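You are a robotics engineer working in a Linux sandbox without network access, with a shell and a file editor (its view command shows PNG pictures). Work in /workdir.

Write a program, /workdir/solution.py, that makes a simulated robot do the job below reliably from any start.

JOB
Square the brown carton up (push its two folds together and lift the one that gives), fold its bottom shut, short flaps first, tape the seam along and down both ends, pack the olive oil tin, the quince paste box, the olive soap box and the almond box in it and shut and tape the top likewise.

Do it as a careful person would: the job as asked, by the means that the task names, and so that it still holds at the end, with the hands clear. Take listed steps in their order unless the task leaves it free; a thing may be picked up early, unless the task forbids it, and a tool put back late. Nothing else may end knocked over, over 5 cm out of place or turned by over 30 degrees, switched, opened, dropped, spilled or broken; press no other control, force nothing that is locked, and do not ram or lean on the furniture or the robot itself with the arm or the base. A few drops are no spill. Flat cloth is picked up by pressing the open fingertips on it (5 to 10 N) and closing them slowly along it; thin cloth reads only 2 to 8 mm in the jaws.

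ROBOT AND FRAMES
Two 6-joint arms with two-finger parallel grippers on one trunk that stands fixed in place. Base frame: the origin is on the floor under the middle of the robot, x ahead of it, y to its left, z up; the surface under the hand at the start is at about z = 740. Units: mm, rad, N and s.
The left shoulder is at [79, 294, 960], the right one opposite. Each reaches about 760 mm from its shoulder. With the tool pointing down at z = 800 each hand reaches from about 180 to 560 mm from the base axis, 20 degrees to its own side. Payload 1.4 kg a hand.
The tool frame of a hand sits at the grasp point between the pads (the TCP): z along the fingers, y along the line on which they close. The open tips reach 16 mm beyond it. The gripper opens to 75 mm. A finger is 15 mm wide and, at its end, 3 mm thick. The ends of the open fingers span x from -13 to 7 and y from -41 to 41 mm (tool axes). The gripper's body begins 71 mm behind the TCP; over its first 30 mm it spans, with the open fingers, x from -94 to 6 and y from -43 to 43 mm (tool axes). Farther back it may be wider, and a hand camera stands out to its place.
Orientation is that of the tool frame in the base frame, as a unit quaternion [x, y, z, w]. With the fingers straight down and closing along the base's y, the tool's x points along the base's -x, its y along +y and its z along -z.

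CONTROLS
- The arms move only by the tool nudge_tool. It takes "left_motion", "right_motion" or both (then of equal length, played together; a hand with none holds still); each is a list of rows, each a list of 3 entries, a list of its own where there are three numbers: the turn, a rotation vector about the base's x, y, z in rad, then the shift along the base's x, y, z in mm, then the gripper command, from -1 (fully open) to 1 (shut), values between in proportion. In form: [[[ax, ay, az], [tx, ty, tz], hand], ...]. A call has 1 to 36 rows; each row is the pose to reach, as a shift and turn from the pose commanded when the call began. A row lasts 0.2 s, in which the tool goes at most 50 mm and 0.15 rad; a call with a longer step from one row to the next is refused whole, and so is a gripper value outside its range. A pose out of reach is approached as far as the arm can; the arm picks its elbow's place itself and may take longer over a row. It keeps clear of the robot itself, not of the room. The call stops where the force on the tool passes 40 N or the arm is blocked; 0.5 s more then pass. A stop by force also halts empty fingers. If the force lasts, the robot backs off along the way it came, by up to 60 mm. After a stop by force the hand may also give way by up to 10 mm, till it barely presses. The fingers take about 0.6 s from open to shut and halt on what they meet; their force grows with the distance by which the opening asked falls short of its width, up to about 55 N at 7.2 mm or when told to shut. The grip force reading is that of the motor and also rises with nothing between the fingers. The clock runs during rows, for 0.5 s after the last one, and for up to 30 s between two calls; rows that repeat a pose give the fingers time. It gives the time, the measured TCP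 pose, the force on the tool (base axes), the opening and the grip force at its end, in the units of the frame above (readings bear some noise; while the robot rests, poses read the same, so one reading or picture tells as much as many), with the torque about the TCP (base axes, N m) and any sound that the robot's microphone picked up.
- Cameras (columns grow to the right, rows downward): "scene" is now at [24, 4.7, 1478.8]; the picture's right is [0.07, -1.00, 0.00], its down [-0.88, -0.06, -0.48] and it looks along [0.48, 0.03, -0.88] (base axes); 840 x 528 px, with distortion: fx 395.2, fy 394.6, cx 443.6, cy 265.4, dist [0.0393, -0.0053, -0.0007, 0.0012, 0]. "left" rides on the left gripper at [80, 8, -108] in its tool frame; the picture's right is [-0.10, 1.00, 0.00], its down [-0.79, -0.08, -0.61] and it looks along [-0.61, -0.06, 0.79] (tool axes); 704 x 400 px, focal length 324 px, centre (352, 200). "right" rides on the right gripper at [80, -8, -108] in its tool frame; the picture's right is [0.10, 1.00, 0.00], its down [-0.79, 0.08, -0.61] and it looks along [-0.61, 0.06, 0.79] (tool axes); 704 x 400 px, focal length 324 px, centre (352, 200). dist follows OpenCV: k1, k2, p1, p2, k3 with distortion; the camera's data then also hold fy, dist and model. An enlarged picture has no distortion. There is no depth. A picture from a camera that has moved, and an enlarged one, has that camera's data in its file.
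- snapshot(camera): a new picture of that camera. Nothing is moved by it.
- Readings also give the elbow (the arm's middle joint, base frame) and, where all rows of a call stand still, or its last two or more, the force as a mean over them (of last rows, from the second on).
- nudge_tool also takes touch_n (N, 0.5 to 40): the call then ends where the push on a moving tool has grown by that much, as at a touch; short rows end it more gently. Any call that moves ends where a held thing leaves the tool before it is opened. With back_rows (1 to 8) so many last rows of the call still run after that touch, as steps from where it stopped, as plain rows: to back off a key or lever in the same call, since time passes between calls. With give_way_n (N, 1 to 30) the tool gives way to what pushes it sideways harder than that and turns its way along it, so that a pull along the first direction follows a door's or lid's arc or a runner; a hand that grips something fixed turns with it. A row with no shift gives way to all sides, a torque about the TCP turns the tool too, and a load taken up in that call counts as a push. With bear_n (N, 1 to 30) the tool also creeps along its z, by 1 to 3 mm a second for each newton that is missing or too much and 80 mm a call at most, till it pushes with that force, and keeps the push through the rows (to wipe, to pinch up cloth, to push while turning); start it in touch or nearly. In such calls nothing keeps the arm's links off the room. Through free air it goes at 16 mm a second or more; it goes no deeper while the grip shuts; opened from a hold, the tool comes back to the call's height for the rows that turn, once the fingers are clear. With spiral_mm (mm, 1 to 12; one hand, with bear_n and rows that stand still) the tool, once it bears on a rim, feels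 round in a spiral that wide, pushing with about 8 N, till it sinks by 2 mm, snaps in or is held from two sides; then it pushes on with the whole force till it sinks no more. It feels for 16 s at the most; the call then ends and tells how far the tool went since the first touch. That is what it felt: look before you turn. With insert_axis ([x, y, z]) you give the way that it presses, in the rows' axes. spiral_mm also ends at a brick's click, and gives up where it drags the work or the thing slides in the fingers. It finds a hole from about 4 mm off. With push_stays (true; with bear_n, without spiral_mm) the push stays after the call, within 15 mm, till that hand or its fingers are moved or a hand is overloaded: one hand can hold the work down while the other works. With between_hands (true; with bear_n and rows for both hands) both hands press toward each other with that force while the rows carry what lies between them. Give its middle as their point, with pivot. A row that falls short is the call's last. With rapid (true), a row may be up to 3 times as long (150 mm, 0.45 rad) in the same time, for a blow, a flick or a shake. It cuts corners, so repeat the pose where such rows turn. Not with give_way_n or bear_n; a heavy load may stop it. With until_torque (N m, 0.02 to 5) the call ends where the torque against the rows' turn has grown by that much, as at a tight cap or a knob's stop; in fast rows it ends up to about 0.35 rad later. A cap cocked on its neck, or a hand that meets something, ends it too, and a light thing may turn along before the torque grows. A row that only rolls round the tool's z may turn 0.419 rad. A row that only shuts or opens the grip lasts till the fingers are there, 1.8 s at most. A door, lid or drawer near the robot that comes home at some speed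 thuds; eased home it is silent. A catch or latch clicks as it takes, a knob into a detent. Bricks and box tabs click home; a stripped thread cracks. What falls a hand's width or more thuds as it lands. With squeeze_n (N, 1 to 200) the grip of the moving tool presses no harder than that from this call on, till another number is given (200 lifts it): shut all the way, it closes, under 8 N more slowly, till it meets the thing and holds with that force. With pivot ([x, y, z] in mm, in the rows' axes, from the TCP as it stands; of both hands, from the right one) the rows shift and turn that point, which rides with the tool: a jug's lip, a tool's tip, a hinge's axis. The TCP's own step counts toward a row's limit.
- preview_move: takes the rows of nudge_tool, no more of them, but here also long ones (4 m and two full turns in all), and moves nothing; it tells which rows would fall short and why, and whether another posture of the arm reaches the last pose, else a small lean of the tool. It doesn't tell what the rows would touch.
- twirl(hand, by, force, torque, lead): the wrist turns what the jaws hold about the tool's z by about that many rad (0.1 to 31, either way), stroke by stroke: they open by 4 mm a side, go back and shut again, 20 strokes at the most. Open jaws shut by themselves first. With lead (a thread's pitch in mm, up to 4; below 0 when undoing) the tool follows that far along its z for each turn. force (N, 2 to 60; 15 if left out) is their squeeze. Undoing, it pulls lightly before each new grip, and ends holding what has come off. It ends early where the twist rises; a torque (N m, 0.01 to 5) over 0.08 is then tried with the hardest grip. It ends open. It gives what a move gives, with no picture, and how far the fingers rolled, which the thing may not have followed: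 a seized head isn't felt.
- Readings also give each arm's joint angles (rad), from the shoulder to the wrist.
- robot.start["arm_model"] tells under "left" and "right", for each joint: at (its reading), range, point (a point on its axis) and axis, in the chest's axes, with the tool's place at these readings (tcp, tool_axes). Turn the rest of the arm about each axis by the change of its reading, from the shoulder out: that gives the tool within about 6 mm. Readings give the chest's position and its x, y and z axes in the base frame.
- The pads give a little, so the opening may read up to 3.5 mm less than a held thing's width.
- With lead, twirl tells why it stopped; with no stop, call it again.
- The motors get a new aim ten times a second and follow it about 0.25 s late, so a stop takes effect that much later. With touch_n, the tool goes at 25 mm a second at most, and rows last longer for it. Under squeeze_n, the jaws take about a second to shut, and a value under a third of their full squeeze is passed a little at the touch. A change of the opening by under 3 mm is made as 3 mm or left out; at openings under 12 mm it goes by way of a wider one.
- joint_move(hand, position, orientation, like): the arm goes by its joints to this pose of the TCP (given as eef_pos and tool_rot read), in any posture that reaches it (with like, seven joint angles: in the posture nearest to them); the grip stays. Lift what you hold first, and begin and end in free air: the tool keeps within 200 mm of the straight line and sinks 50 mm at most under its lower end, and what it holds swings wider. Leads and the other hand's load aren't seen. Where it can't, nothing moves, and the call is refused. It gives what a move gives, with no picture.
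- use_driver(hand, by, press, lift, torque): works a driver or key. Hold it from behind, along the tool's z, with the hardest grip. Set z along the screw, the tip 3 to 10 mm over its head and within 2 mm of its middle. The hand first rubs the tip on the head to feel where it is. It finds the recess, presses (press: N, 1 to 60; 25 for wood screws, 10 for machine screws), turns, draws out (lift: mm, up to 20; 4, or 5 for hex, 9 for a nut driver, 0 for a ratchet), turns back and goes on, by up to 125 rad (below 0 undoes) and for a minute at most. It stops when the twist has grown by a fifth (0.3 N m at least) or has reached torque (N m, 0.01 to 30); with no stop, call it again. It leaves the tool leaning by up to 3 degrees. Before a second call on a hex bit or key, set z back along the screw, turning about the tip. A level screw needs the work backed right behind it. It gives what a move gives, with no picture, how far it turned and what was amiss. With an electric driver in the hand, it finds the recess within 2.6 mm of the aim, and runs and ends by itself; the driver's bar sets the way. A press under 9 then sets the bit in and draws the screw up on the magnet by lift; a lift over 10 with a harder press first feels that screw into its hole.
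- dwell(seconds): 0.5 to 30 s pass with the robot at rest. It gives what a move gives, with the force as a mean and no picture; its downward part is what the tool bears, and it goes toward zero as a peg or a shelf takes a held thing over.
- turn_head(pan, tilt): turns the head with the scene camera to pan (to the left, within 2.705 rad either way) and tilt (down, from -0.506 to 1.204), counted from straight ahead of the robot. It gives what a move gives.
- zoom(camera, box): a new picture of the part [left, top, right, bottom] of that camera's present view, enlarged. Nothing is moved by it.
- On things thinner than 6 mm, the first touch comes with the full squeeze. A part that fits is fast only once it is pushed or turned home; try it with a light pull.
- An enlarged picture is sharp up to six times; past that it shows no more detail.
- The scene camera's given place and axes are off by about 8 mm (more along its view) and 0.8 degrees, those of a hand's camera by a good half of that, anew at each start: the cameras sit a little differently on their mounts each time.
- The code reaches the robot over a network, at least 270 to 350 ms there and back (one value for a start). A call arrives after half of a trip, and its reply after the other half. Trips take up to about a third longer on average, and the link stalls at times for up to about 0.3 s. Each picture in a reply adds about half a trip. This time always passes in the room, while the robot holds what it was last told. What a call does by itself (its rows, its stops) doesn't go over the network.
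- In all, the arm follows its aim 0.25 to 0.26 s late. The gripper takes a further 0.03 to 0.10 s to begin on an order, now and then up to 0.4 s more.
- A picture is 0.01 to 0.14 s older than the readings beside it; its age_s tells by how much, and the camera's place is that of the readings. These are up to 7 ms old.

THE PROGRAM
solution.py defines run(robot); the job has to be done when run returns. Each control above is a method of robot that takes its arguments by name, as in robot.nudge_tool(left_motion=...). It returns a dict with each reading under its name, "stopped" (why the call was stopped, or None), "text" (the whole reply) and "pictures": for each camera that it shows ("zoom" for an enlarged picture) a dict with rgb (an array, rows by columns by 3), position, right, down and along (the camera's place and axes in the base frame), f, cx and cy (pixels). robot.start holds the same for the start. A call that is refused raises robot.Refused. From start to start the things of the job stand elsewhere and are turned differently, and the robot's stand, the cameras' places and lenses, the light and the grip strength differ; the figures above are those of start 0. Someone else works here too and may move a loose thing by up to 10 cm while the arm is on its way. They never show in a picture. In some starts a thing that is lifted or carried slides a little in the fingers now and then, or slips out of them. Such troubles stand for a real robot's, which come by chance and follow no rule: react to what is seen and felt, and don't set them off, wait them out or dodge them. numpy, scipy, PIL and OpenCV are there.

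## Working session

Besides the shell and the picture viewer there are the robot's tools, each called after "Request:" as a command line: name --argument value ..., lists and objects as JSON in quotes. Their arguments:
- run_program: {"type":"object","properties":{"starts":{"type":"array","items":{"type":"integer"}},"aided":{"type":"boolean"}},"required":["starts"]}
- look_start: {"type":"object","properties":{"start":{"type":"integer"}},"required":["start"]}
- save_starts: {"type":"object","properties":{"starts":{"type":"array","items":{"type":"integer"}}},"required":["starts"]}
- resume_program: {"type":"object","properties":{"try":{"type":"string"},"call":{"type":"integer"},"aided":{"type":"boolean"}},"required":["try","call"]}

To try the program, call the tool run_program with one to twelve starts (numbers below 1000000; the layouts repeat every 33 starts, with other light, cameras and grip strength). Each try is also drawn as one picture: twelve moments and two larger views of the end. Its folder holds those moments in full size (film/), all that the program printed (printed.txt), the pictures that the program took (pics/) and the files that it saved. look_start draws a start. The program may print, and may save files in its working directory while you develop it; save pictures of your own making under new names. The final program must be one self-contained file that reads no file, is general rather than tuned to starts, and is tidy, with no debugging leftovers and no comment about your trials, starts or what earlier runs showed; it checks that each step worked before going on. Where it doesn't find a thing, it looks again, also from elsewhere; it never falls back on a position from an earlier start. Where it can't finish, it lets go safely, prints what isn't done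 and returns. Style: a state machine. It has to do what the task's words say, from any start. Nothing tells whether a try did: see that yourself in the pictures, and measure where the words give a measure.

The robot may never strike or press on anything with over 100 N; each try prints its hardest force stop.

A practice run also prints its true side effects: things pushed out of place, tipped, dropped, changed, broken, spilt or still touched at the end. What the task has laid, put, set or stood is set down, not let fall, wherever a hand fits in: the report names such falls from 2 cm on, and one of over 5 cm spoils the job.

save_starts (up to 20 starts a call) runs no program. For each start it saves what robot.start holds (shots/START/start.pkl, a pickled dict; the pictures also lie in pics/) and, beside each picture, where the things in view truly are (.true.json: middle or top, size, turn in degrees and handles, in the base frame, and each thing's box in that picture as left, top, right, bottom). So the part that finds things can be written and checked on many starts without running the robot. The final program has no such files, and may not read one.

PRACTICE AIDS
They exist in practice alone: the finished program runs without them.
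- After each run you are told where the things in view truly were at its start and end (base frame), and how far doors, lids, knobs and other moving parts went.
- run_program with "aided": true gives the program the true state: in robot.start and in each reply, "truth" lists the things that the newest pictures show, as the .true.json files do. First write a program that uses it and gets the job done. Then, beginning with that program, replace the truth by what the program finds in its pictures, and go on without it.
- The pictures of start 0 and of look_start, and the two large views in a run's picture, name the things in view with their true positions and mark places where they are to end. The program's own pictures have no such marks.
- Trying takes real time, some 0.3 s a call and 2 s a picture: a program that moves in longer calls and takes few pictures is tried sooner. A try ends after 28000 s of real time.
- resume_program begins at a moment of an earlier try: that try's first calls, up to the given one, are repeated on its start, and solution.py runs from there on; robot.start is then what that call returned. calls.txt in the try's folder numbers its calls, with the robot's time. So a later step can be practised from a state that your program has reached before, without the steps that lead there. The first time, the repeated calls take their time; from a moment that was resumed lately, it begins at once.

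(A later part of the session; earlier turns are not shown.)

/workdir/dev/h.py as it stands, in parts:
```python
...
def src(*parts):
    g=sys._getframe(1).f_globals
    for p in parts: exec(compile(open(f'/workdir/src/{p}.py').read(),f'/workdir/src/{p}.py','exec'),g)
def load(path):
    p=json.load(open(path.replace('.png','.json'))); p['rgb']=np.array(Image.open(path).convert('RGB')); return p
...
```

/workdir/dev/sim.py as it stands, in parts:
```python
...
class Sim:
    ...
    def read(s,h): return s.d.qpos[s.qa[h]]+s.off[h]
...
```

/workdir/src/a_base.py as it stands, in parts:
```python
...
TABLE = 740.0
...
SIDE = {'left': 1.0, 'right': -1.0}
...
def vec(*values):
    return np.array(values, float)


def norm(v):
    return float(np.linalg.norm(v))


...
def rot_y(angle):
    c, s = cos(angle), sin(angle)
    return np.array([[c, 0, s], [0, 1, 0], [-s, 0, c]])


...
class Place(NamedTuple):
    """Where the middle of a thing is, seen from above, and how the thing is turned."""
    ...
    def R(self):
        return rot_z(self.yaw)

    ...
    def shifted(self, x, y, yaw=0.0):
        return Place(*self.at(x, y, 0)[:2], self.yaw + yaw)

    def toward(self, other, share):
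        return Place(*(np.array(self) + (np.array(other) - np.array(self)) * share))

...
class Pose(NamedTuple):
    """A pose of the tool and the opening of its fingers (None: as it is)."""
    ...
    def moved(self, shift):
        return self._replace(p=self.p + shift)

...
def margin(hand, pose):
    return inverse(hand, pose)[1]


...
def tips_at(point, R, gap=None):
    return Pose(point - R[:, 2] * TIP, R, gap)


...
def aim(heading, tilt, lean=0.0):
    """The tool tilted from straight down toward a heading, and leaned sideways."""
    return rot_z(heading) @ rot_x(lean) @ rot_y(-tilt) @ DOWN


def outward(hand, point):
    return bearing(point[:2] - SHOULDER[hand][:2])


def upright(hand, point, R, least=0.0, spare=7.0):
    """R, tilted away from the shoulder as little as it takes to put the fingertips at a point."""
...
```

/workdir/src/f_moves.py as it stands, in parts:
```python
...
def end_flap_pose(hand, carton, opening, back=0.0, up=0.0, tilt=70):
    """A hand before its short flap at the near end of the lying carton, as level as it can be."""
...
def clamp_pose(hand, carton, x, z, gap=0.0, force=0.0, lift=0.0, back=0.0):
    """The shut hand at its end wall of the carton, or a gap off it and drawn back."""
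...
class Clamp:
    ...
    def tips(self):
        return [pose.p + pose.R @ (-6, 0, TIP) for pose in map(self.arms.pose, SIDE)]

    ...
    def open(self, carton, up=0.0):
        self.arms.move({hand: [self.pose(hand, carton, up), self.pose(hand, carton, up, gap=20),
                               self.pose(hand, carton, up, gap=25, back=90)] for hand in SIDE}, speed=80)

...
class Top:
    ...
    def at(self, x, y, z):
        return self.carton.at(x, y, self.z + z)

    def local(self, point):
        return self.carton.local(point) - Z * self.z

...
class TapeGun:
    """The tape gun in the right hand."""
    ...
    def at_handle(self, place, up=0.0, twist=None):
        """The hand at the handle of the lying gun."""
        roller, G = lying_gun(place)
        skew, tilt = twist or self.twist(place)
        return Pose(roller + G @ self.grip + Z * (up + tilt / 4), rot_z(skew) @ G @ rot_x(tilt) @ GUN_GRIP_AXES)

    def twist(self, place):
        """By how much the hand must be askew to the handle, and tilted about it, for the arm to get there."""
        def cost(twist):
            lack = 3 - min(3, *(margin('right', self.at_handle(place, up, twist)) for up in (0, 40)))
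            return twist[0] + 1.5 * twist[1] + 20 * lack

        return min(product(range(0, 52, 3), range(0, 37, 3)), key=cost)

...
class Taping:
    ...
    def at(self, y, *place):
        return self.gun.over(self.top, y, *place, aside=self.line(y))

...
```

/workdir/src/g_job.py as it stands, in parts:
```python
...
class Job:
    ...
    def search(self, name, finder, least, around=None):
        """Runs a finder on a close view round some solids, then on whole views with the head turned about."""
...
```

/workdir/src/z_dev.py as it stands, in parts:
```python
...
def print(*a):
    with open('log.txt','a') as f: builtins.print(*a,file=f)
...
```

```bash
cd /workdir; sed -n '/ turn_over/,/^\[340/p' runs/167_start100/log.txt | cut -c1-220; grep -A4 "^\[1[78].*take_gun\|^\[20.*take_gun" runs/167_start98/log.txt | cut -c1-200;  grep -A5 "^\[1[4-7].*take_gun\|^\[221" runs/167_start96/log.txt | cut -c1-200; grep -h "gun \[" runs/16[257]*/log.txt | awk '{for(i=1;i<=NF;i++) if($i ~ /^g0/) print $i}' | sort | uniq -c | tr '\n' ' '
```

```text
[271 t684] turn_over
    not side [443. -54.  53.] g0.94 [395.0, -113.0, 866.0] [441. -52.  53.]
[285 t715] turn_over
    not side [455. -37.  10.] g0.94 [379.0, -50.0, 866.0] [454. -35.  11.]
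turn_over: the carton is not between the hands
[295 t745] turn_over
    side [317. -25.  29.] g0.89 [317.0, -25.0, 892.0] [317. -25.  27.]
[296 t745] turn_upright
    side [318. -25.  29.] g0.83 [317.0, -25.0, 892.0] [317. -25.  27.]
   >> 298 left hand out of reach, approached as far as the arm can: row 24 (row 24: the arm would meet the robot's body; short by 15.0 mm and 0.07 rad)
   >> 301 left hand out of reach, approached as far as the arm can: row 1 (row 1: the arm would meet the robot's body; short by 19.0 mm and 0.035 rad)
   >> 302 left hand out of reach, approached as far as the arm can: row 1 (row 1: the arm would meet the robot's body; short by 19.0 mm and 0.017 rad)
   >> 303 left hand out of reach, approached as far as the arm can: row 1 (row 1: the arm would meet the robot's body; short by 18.0 mm and 0.017 rad)
   >> 304 left hand out of reach, approached as far as the arm can: row 1 (row 1: the arm would meet the robot's body; short by 18.0 mm and 0.0 rad)
   >> 305 left hand out of reach, approached as far as the arm can: row 1 (row 1: the arm would meet the robot's body; short by 12.0 mm and 0.017 rad)
   >> 306 left hand out of reach, approached as far as the arm can: row 1 (row 1: the arm would meet the robot's body; short by 11.0 mm and 0.017 rad)
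   >> 308 left hand out of reach, approached as far as the arm can: row 1 (row 1: the arm would meet the robot's body; short by 11.0 mm and 0.0 rad)
   >> 309 left hand out of reach, approached as far as the arm can: row 1 (row 1: the arm would meet the robot's body; short by 11.0 mm and 0.0 rad)
   >> 310 left hand out of reach, approached as far as the arm can: row 1 (row 1: the arm would meet the robot's body; short by 11.0 mm and 0.0 rad)
   >> 311 left hand out of reach, approached as far as the arm can: row 1 (row 1: the arm would meet the robot's body; short by 12.0 mm and 0.0 rad)
   >> 312 left hand out of reach, approached as far as the arm can: row 1 (row 1: the arm would meet the robot's body; short by 12.0 mm and 0.0 rad)
   >> 313 left hand out of reach, approached as far as the arm can: row 1 (row 1: the arm would meet the robot's body; short by 10.0 mm and 0.0 rad)
   >> 314 left hand out of reach, approached as far as the arm can: row 1 (row 1: the arm would meet the robot's body; short by 12.0 mm and 0.0 rad)
   >> 315 left hand out of reach, approached as far as the arm can: row 1 (row 1: the arm would meet the robot's body; short by 11.0 mm and 0.0 rad)
[319 t782] turn_upright
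   >> 320 left hand out of reach, approached as far as the arm can: row 19 (row 19: joint 4 at its end (1 is at the shoulder); short by 19.0 mm and 0.087 rad)
   >> 321 left hand out of reach, approached as far as the arm can: row 2 (row 2: joint 4 at its end (1 is at the shoulder); short by 20.0 mm and 0.087 rad)
   >> 322 left hand out of reach, approached as far as the arm can: row 1 (row 1: joint 4 at its end (1 is at the shoulder); short by 9.0 mm and 0.035 rad)
   >> 323 left hand out of reach, approached as far as the arm can: row 2 (row 2: joint 4 at its end (1 is at the shoulder); short by 20.0 mm and 0.087 rad)
   >> 324 left hand out of reach, approached as far as the arm can: row 2 (row 2: joint 4 at its end (1 is at the shoulder); short by 10.0 mm and 0.035 rad)
    side [300.   5.  14.] g0.95 [300.0, 6.0, 887.0] [300.   6.  12.]
   >> 329 left hand out of reach, approached as far as the arm can: row 24 (row 24: the arm would meet the robot's body; short by 16.0 mm and 0.07 rad)
[336 t819] turn_upright
    not side [417. -11.   1.] g0.89 [495.0, -6.0, 792.0] [418.  -6.   0.]
[340 t828] pack
[176 t428] take_gun
    carton [429. -60.  54.] err [ 2.  -1.9 -0.2] g0.89  t90  
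    gun [ 646.5 -714.2   13. ] no truth
take_gun: the tape gun is not between the fingers
[189 t459] take_gun
    carton [429. -60.  54.] err [ 2.4 -2.3 -0.2] g0.89  t90  
    gun [ 655.9 -723.6   21. ] no truth
take_gun: the tape gun is not between the fingers
[203 t486] take_gun
    carton [429. -60.  54.] err [ 2.4 -2.3 -0.2] g0.89  t90  
    gun [ 659.7 -727.9   27. ] no truth
take_gun: the tape gun is not between the fingers
[217 t514] take_gun
[149 t348] take_gun
    carton [428. -71.  56.] err [ 0.9 -3.2  0.4] g0.87  t90 fbf=52 
    low grade tape gun 0.31 [ 767.6 -663.7  166. ]
    gun [ 643.6 -577.9  -16. ] no truth
take_gun: the tape gun is not between the fingers
[161 t378] take_gun
    carton [428. -71.  56.] err [ 0.9 -3.6  0.4] g0.87  t90 fbf=52 
    low grade tape gun 0.32 [ 804.2 -664.7  169. ]
    gun [ 676.2 -585.3  -13. ] no truth
take_gun: the tape gun is not between the fingers
[172 t402] take_gun
    carton [428. -71.  56.] err [ 0.9 -3.6  0.8] g0.87  t90 fbf=52 
    low grade tape gun 0.38 [ 840.6 -643.5  182. ]
    gun [ 699.2 -595.     0. ] no truth
[181 t418] take_gun
[181 t418] tape
--
[221 t518] lay_gun
   >> 225 stopped in row 3 (right hand): the force on the tool passed its limit at 40 N (the readings are from after the
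lay_gun: stopped in row 3 (right hand): the force on the tool passed its limit at 40 N (the readings are from after the stop); the commanded pose is now the measured one
[230 t547] lay_gun
    gun [ 663.8 -599.    30. ] no truth
[231 t547] turn_over
      2 g0.40       2 g0.43       2 g0.44       1 g0.47       1 g0.48       1 g0.49       1 g0.53       1 g0.56       1 g0.57       1 g0.58       1 g0.59       1 g0.60       2 g0.61       3 g0.62       1 g0.63       2 g0.64       1 g0.65       7 g0.66       2 g0.67       1 g0.68       7 g0.69       7 g0.70      15 g0.71       5 g0.72      13 g0.73       7 g0.74       5 g0.75       9 g0.76       8 g0.77       9 g0.78       7 g0.79       4 g0.80       1 g0.82       3 g0.84       4 g0.86 
```

```bash
cd /workdir; ./sh 167_start98 3 530 178-181 192-196 167_start96:151-156
```

```text
(no output)
```

View /workdir/m.png

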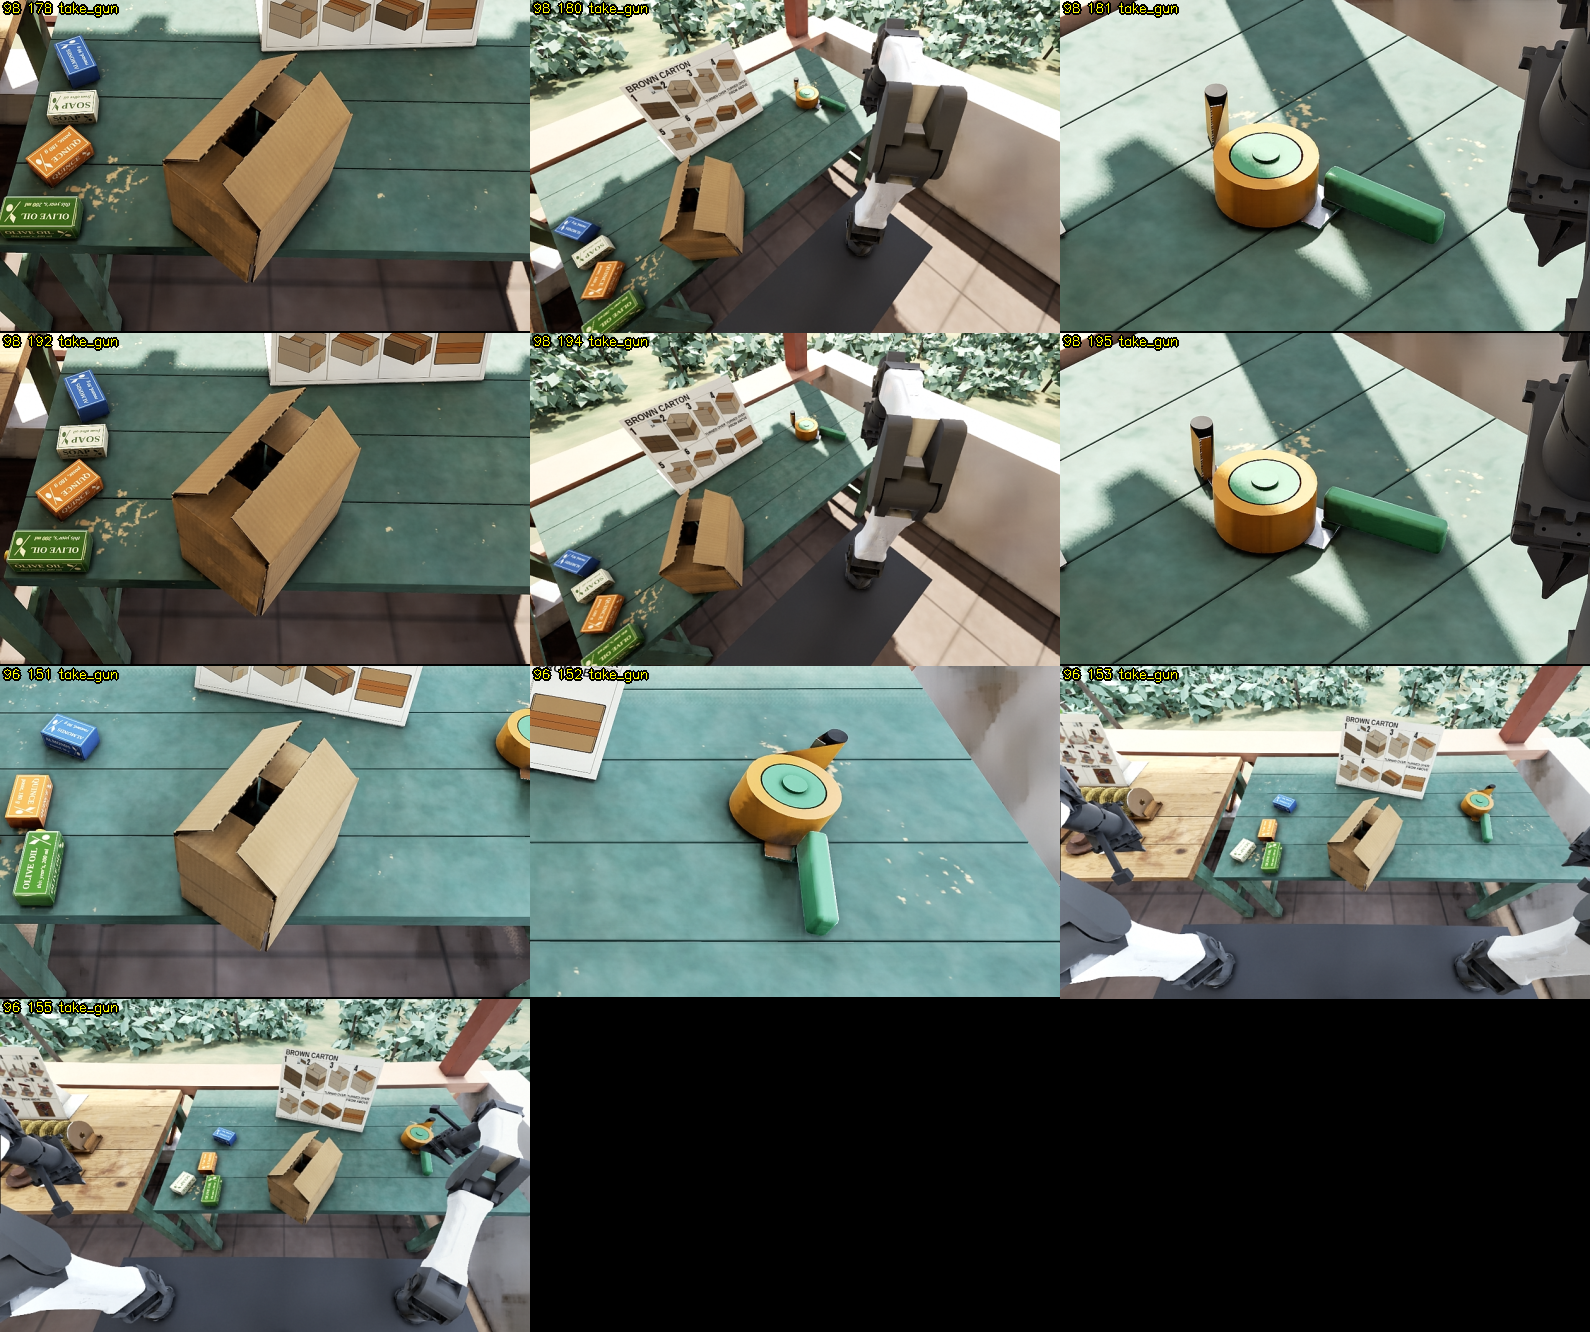

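```bash
cd /workdir; grep -h -m2 "gun \[" runs/167_start98/log.txt runs/167_start96/log.txt runs/*start65/log.txt runs/*start32/log.txt runs/*start63/log.txt | head -20; grep -h "not between the fingers" runs/1[3-6]*/log.txt /dev/null -H | grep gun | cut -d/ -f2 | uniq -c; cd dev; python3 - <<'EOF'
from h import *
src('a_base','b_pic','c_find','d_eyes','e_plan','f_moves')
g=TapeGun(None)
L={}
for f in sorted(glob.glob('/workdir/runs/1[3-6]*/log.txt')):
    m=re.search(r'gun \[\s*([-\d.]+)\s+([-\d.]+)\s+([-\d.]+)',open(f).read()); 
    if m and '[0 t0] survey' in open(f).read(20): L[int(f.split('start')[1].split('/')[0])%33]=Place(*map(float,m.groups()))
L['98']=Place(646.5,-714.2,13); L['96']=Place(643.6,-577.9,-16)
for k,c in sorted(L.items(),key=lambda kv:-norm(kv[1].xy-(60,-300))):
    p=c.shifted(0,0,180).shifted(-141,51); t=g.twist(p); h=g.at_handle(p)
    print(k,vec(*c).round(),'reach',round(norm(h.p[:2]-(60,-300))),'twist',t,'margin %.1f %.1f'%(margin('right',h),margin('right',g.at_handle(p,80))),'out',round(outward('right',h.p)))
EOF
```

```text
    gun [ 646.8 -713.9   14. ] no truth
    gun [ 646.5 -714.2   13. ] no truth
    gun [ 643.6 -577.9  -16. ] no truth
    gun [ 643.6 -577.9  -16. ] no truth
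    gun [ 646.  -712.8   14. ] no truth
    gun [ 646.2 -713.1   13. ] no truth
    gun [ 646.9 -711.8   13. ] no truth
    gun [ 644.3 -578.2  -16. ] no truth
    gun [ 644.4 -581.   -14.5] no truth
    gun [ 644.  -580.5  -14.5] no truth
    gun [ 644.  -580.5  -14.5] no truth
    gun [ 644.  -580.5  -14.5] no truth
    gun [ 631. -546.   10.] err [ 0.  -0.5 -0.5] g0.67 tilt0 
      1 156_start65
      2 167_start96
      7 167_start98
32 [ 647. -714.   14.] reach 699 twist (0, 36) margin -1.7 -17.0 out -39
98 [ 646. -714.   13.] reach 698 twist (0, 36) margin -1.4 -16.0 out -39
17 [ 648. -640.   10.] reach 654 twist (15, 27) margin 3.1 3.1 out -33
13 [ 585. -693.   14.] reach 638 twist (6, 21) margin 5.4 2.3 out -41
4 [ 556. -725.   20.] reach 644 twist (0, 24) margin 9.7 3.4 out -45
30 [ 644. -578.  -16.] reach 603 twist (48, 9) margin 3.8 -12.1 out -27
96 [ 644. -578.  -16.] reach 603 twist (48, 9) margin 3.8 -12.1 out -27
1 [ 568. -672.   13.] reach 611 twist (6, 12) margin 3.6 -2.3 out -40
31 [ 611. -603.   -5.] reach 593 twist (33, 9) margin 4.3 4.3 out -32
23 [ 554. -669.   -4.] reach 586 twist (24, 6) margin 5.0 0.5 out -40
16 [ 582. -624.   -6.] reach 580 twist (30, 3) margin 3.8 -3.4 out -35
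21 [ 569. -625.  -11.] reach 567 twist (36, 0) margin 5.9 -4.9 out -35
12 [ 524. -686.   10.] reach 585 twist (6, 6) margin 4.8 2.0 out -44
10 [ 565. -630.    0.] reach 573 twist (21, 0) margin 2.8 -9.3 out -37
2 [ 541. -643.  -11.] reach 555 twist (30, 0) margin 3.0 3.0 out -39
25 [ 561. -604.   28.] reach 576 twist (0, 6) margin 9.1 6.5 out -36
26 [ 609. -494.   14.] reach 552 twist (21, 0) margin 3.6 3.6 out -23
7 [ 553. -593.    5.] reach 545 twist (18, 0) margin 3.1 3.1 out -35
11 [ 619. -414.   19.] reach 538 twist (24, 0) margin 3.8 3.8 out -15
8 [ 583. -481.   12.] reach 522 twist (24, 0) margin 4.9 4.9 out -23
27 [ 524. -586.   10.] reach 521 twist (12, 0) margin 4.0 4.0 out -36
5 [ 489. -621.   17.] reach 521 twist (0, 0) margin 4.7 4.7 out -42
9 [ 474. -636.   10.] reach 515 twist (6, 0) margin 6.1 6.1 out -44
19 [ 544. -509.   12.] reach 499 twist (18, 0) margin 3.9 3.9 out -28
28 [ 512. -564.    4.] reach 494 twist (21, 0) margin 6.1 6.1 out -35
15 [ 526. -522.   30.] reach 503 twist (0, 0) margin 7.1 7.1 out -31
24 [ 520. -512.   15.] reach 481 twist (12, 0) margin 3.0 3.0 out -29
22 [ 539. -453.   -4.] reach 462 twist (42, 0) margin 5.9 5.9 out -21
29 [ 417. -651.  -12.] reach 470 twist (21, 0) margin 4.8 4.8 out -49
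6 [ 432. -629.   12.] reach 482 twist (0, 0) margin 5.6 5.6 out -47
18 [ 523. -445.   28.] reach 464 twist (6, 0) margin 3.5 3.5 out -23
3 [ 501. -491.    9.] reach 450 twist (21, 0) margin 5.4 5.4 out -28
0 [ 488. -510.   27.] reach 462 twist (0, 0) margin 5.9 5.9 out -32
20 [ 458. -526.   15.] reach 436 twist (6, 0) margin 3.7 3.7 out -35
14 [ 424. -486.   10.] reach 382 twist (12, 0) margin 3.9 3.9 out -33
```

```bash
cd /workdir/dev; python3 - <<'EOF'
from h import *
import pickle
src('a_base','b_pic','c_find','d_eyes','e_plan','f_moves')
import builtins
_r=reachable
def raw(hand,pose): return pose
print('tumble')
for g in (Place(420,-47,10),Place(495,-50,3),Place(505,-50,3),Place(505,-60,0)):
    for z in (950,862):
        c=g.shifted(47,0); print(vec(*g),z,[ (round(margin(h,clamp_pose(h,c,-46,z,force=12))),round(margin(h,clamp_pose(h,c,-46,870,gap=25,back=90)))) for h in SIDE])
print('slide on side')
for c in (Place(320,-25,25),Place(420,-45,12),Place(505,-50,3),Place(580,0,-20)): print(vec(*c),[round(margin(h,clamp_pose(h,c,-5,835,force=8.5))) for h in SIDE])
print('stand')
for carton,goal,depth in ((Place(508,-60,0),Place(470,-80,6),116),(Place(505,-50,3),Place(450,-10,2),52),(Place(475,-50,12),Place(450,-10,2),52),(Place(535,-20,-8),Place(450,-10,2),52),(Place(505,-50,3),Place(435,5,0),52)):
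    first,last=carton.shifted(depth,0),goal.shifted(-90,-5)
    def pose(hand,tipped,tilt,lift=-2.):
        edge=first.toward(last,min(tipped/55,1)); point=edge.at(0,0,TABLE+lift)+edge.R@rot_y(tipped)@vec(-102-depth,111.5*SIDE[hand],68); return tips_at(point,aim(edge.yaw,tilt))
    for h in SIDE:
        p=end_flap_pose(h,carton,90); lv=np.degrees(np.arccos(-p.R[2,2]))
        print(depth,h,'level %.0f'%lv,[round(margin(h,end_flap_pose(h,carton,90,b,u))) for b,u in ((55,125),(55,65),(45,10),(0,0))],[round(margin(h,pose(h,t,lv-t,15))) for t in np.linspace(0,55,6)],[round(margin(h,pose(h,t,107-t))) for t in (55,65,78,90)],pose(h,55,52).tips.round())
EOF
cat > t_st.py <<'EOF'
from h import *
import pickle
src('a_base','b_pic','c_find','d_eyes','e_plan','f_moves','g_job')
class U(pickle.Unpickler):
    def persistent_load(s,k): return None if k=='spy' else globals()[k]
def state(run,n): return U(open(f'/workdir/runs/{run}/state_{n}.pkl','rb')).load()[1]
if __name__=='__main__':
    C={}
    for d in sorted(glob.glob('/workdir/runs/1[5-6]*')):
        fs=sorted(glob.glob(d+'/state_*.pkl'),key=lambda f:int(f.split('_')[-1][:-4]))
        if len(fs)>3:
            try: s=U(open(fs[2],'rb')).load()[1]; C[int(d.split('start')[1])%33]=(*s['corner'].round(),round(s['far']),*vec(*s['work']).round()[:2])
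            except Exception as e: pass
    for k in sorted(C): print(k,*map(int,C[k]),end=' | ')
EOF
python3 t_st.py
```

```text
tumble
[420. -47.  10.] 950 [(40, 41), (28, 34)]
[420. -47.  10.] 862 [(40, 41), (28, 34)]
[495. -50.   3.] 950 [(30, 34), (33, 38)]
[495. -50.   3.] 862 [(30, 34), (33, 38)]
[505. -50.   3.] 950 [(30, 34), (33, 38)]
[505. -50.   3.] 862 [(30, 34), (33, 38)]
[505. -60.   0.] 950 [(28, 33), (34, 40)]
[505. -60.   0.] 862 [(28, 33), (34, 40)]
slide on side
[320. -25.  25.] [7, 27]
[420. -45.  12.] [35, 29]
[505. -50.   3.] [32, 36]
[580.   0. -20.] [4, 51]
stand
116 left level 70 [33, 30, 29, 34] [34, 42, 48, 44, 27, 14] [39, 39, 28, 10] [300.   9. 956.]
116 right level 70 [14, 6, 6, 11] [13, 16, 28, 42, 40, 25] [29, 46, 43, 26] [ 324. -213.  956.]
52 left level 70 [29, 29, 30, 34] [34, 38, 46, 55, 44, 32] [38, 50, 51, 36] [324.  92. 903.]
52 right level 70 [13, 5, 5, 10] [13, 19, 30, 43, 48, 34] [30, 44, 54, 38] [ 332. -131.  903.]
52 left level 70 [20, 20, 20, 22] [22, 33, 46, 54, 43, 32] [38, 50, 51, 36] [324.  92. 903.]
52 right level 69 [8, 3, 3, 4] [8, 15, 28, 43, 48, 33] [30, 44, 54, 38] [ 332. -131.  903.]
52 left level 70 [24, 19, 19, 21] [26, 32, 42, 53, 46, 32] [38, 50, 51, 36] [324.  92. 903.]
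52 right level 70 [31, 25, 24, 29] [28, 31, 38, 47, 48, 34] [30, 44, 54, 38] [ 332. -131.  903.]
52 left level 70 [29, 29, 30, 34] [34, 36, 43, 51, 45, 34] [33, 45, 52, 39] [312. 112. 903.]
52 right level 70 [13, 5, 5, 10] [13, 19, 31, 44, 47, 34] [33, 45, 52, 39] [ 312. -112.  903.]
0 196 528 678 508 -60 | 1 340 328 780 508 -105 | 2 292 328 721 508 -105 | 3 292 528 714 508 -60 | 4 244 328 600 472 -105 | 5 292 424 778 508 -60 | 6 196 428 598 470 -60 | 7 292 380 691 508 -60 | 8 292 476 751 508 -60 | 9 244 376 721 508 -64 | 10 244 380 694 508 -60 | 11 340 528 780 508 -54 | 12 292 328 773 508 -105 | 13 292 328 729 508 -105 | 14 196 528 675 508 -60 | 15 240 428 752 508 -60 | 16 340 428 780 508 -60 | 17 292 376 733 508 -64 | 18 244 528 712 508 -60 | 19 244 428 752 508 -60 | 20 244 528 631 503 -60 | 21 244 380 664 508 -60 | 22 288 528 734 508 -60 | 23 292 380 688 508 -60 | 24 292 480 713 508 -60 | 25 340 380 780 508 -60 | 26 292 528 723 508 -60 | 27 292 428 772 508 -60 | 28 292 428 741 508 -60 | 29 200 376 700 508 -64 | 30 336 476 739 508 -60 | 31 244 428 700 508 -60 | 32 340 328 762 508 -105 | 
```

```bash
cd /workdir/dev; python3 - <<'EOF'
from t_st import *
g=TapeGun(None)
def pl(c): return Place(*c).shifted(0,0,180).shifted(-141,51)
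H=pl((530,-590,25)); print('handy',vec(*H),g.twist(H))
for f in (25,35,45):
  print('f',f)
  for c in [(647,-714,14),(644,-578,-16),(648,-640,10),(699,-595,0),(680,-740,30),(539,-453,-4),(720,-720,10),(424,-486,10),(417,-651,-12),(560,-700,-40),(500,-560,80)]:
    p=pl(c); pt=p.at(255,-38,759); R=upright('right',pt,aim(p.yaw+180,f),spare=4); h=tips_at(pt,R); loc=p.R.T@R
    path=[Pose(q.at(*p.local(h.p)),q.R@loc) for q in (p.toward(H,s) for s in (0,.33,.66,1))]
    print('  ',c,g.twist(p),'lateral tilt %.0f skew %.0f'%(np.degrees(np.arcsin(loc[2,1])),np.degrees(np.arcsin(loc[0,1]))),[round(margin('right',x)) for x in path],'up',round(margin('right',h.moved(-60*R[:,2]))),round(margin('right',h.moved(Z*60))))
s=state('167_start100',368); print(s['corner'],{k.name:vec(*v).round() for k,v in s['goods'].items()})
EOF
cd ..; grep "shift" runs/167_start100/log.txt
```

```text
handy [ 679.3 -576.6  205. ] (0, 0)
f 25
   (647, -714, 14) (0, 36) lateral tilt -19 skew -2 [5, 37, 52, 47] up 27 -5
   (644, -578, -16) (48, 12) lateral tilt 0 skew 0 [41, 48, 45, 32] up 48 36
   (648, -640, 10) (15, 24) lateral tilt -6 skew -0 [5, 26, 38, 47] up 18 -16
   (699, -595, 0) (30, 30) lateral tilt -3 skew -0 [7, 29, 39, 42] up 23 -6
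   (680, -740, 30) (0, 36) lateral tilt -47 skew -5 [6, 45, 46, 37] up 37 8
   (539, -453, -4) (42, 0) lateral tilt 0 skew -0 [57, 67, 57, 32] up 54 61
   (720, -720, 10) (3, 36) lateral tilt -27 skew -5 [5, 45, 55, 48] up 36 4
   (424, -486, 10) (12, 0) lateral tilt 0 skew -0 [47, 59, 53, 32] up 48 51
   (417, -651, -12) (21, 0) lateral tilt 0 skew -0 [67, 62, 52, 32] up 60 58
   (560, -700, -40) (51, 36) lateral tilt 0 skew -0 [47, 59, 54, 32] up 53 42
   (500, -560, 80) (0, 24) lateral tilt -54 skew 17 [-8, 3, 16, 34] up -11 -8
f 35
   (647, -714, 14) (0, 36) lateral tilt -16 skew -1 [5, 36, 50, 45] up 26 -2
   (644, -578, -16) (48, 12) lateral tilt 0 skew 0 [59, 62, 55, 38] up 67 55
   (648, -640, 10) (15, 24) lateral tilt -1 skew -0 [6, 24, 34, 42] up 18 -8
   (699, -595, 0) (30, 30) lateral tilt 0 skew -0 [17, 32, 38, 38] up 31 10
   (680, -740, 30) (0, 36) lateral tilt -49 skew -6 [5, 44, 43, 28] up 35 10
   (539, -453, -4) (42, 0) lateral tilt 0 skew -0 [46, 58, 58, 38] up 41 49
   (720, -720, 10) (3, 36) lateral tilt -23 skew -4 [5, 43, 45, 39] up 35 5
   (424, -486, 10) (12, 0) lateral tilt 0 skew -0 [41, 56, 51, 38] up 42 45
   (417, -651, -12) (21, 0) lateral tilt 0 skew -0 [58, 58, 54, 38] up 56 62
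   (560, -700, -40) (51, 36) lateral tilt 0 skew -0 [64, 72, 61, 38] up 72 60
   (500, -560, 80) (0, 24) lateral tilt -54 skew 17 [-14, 0, 14, 31] up -19 -14
f 45
   (647, -714, 14) (0, 36) lateral tilt -13 skew -1 [8, 35, 40, 38] up 26 4
   (644, -578, -16) (48, 12) lateral tilt 0 skew 0 [72, 62, 50, 42] up 62 70
   (648, -640, 10) (15, 24) lateral tilt 0 skew -0 [21, 31, 38, 42] up 31 16
   (699, -595, 0) (30, 30) lateral tilt 0 skew -0 [38, 46, 47, 42] up 51 35
   (680, -740, 30) (0, 36) lateral tilt -65 skew -10 [-8, 24, 7, -10] up 26 14
   (539, -453, -4) (42, 0) lateral tilt 0 skew -0 [36, 49, 48, 42] up 29 39
   (720, -720, 10) (3, 36) lateral tilt -20 skew -3 [5, 41, 36, 29] up 33 7
   (424, -486, 10) (12, 0) lateral tilt 0 skew -0 [36, 46, 45, 42] up 37 39
   (417, -651, -12) (21, 0) lateral tilt 0 skew -0 [51, 49, 46, 42] up 48 53
   (560, -700, -40) (51, 36) lateral tilt 0 skew -0 [68, 61, 52, 42] up 57 71
   (500, -560, 80) (0, 24) lateral tilt -54 skew 17 [-23, -5, 11, 28] up -30 -23
[340. 328.] {'almond box': array([379., 271.,  88.]), 'quince paste box': array([650., 244.,   4.]), 'olive soap box': array([550., 242.,  90.])}
    shift olive soap box carry [509. 106. 141.] [474. 242.  90.]
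    shift almond box drag [579.   0.   8.] [516. 126.  17.]
    shift almond box carry [523. 117.  15.] [373. 274.  90.]
    shift quince paste box drag [632. 168.   0.] [653. 249.   8.]
    shift olive soap box carry [478. 234.  88.] [546. 245.  90.]
    shift olive oil tin drag [684.   2.  69.] [509. 113.  72.]
    shift olive oil tin carry [521. 101.  74.] [463. 254.  90.]
    shift olive oil tin carry [466. 248.  86.] [462. 257.  90.]
    shift quince paste box drag [650. 244.   4.] [697. 216.   2.]
    shift olive soap box carry [548. 242.  90.] [461. 250.  90.]
    shift quince paste box drag [695. 224.   3.] [591. -42. -23.]
```

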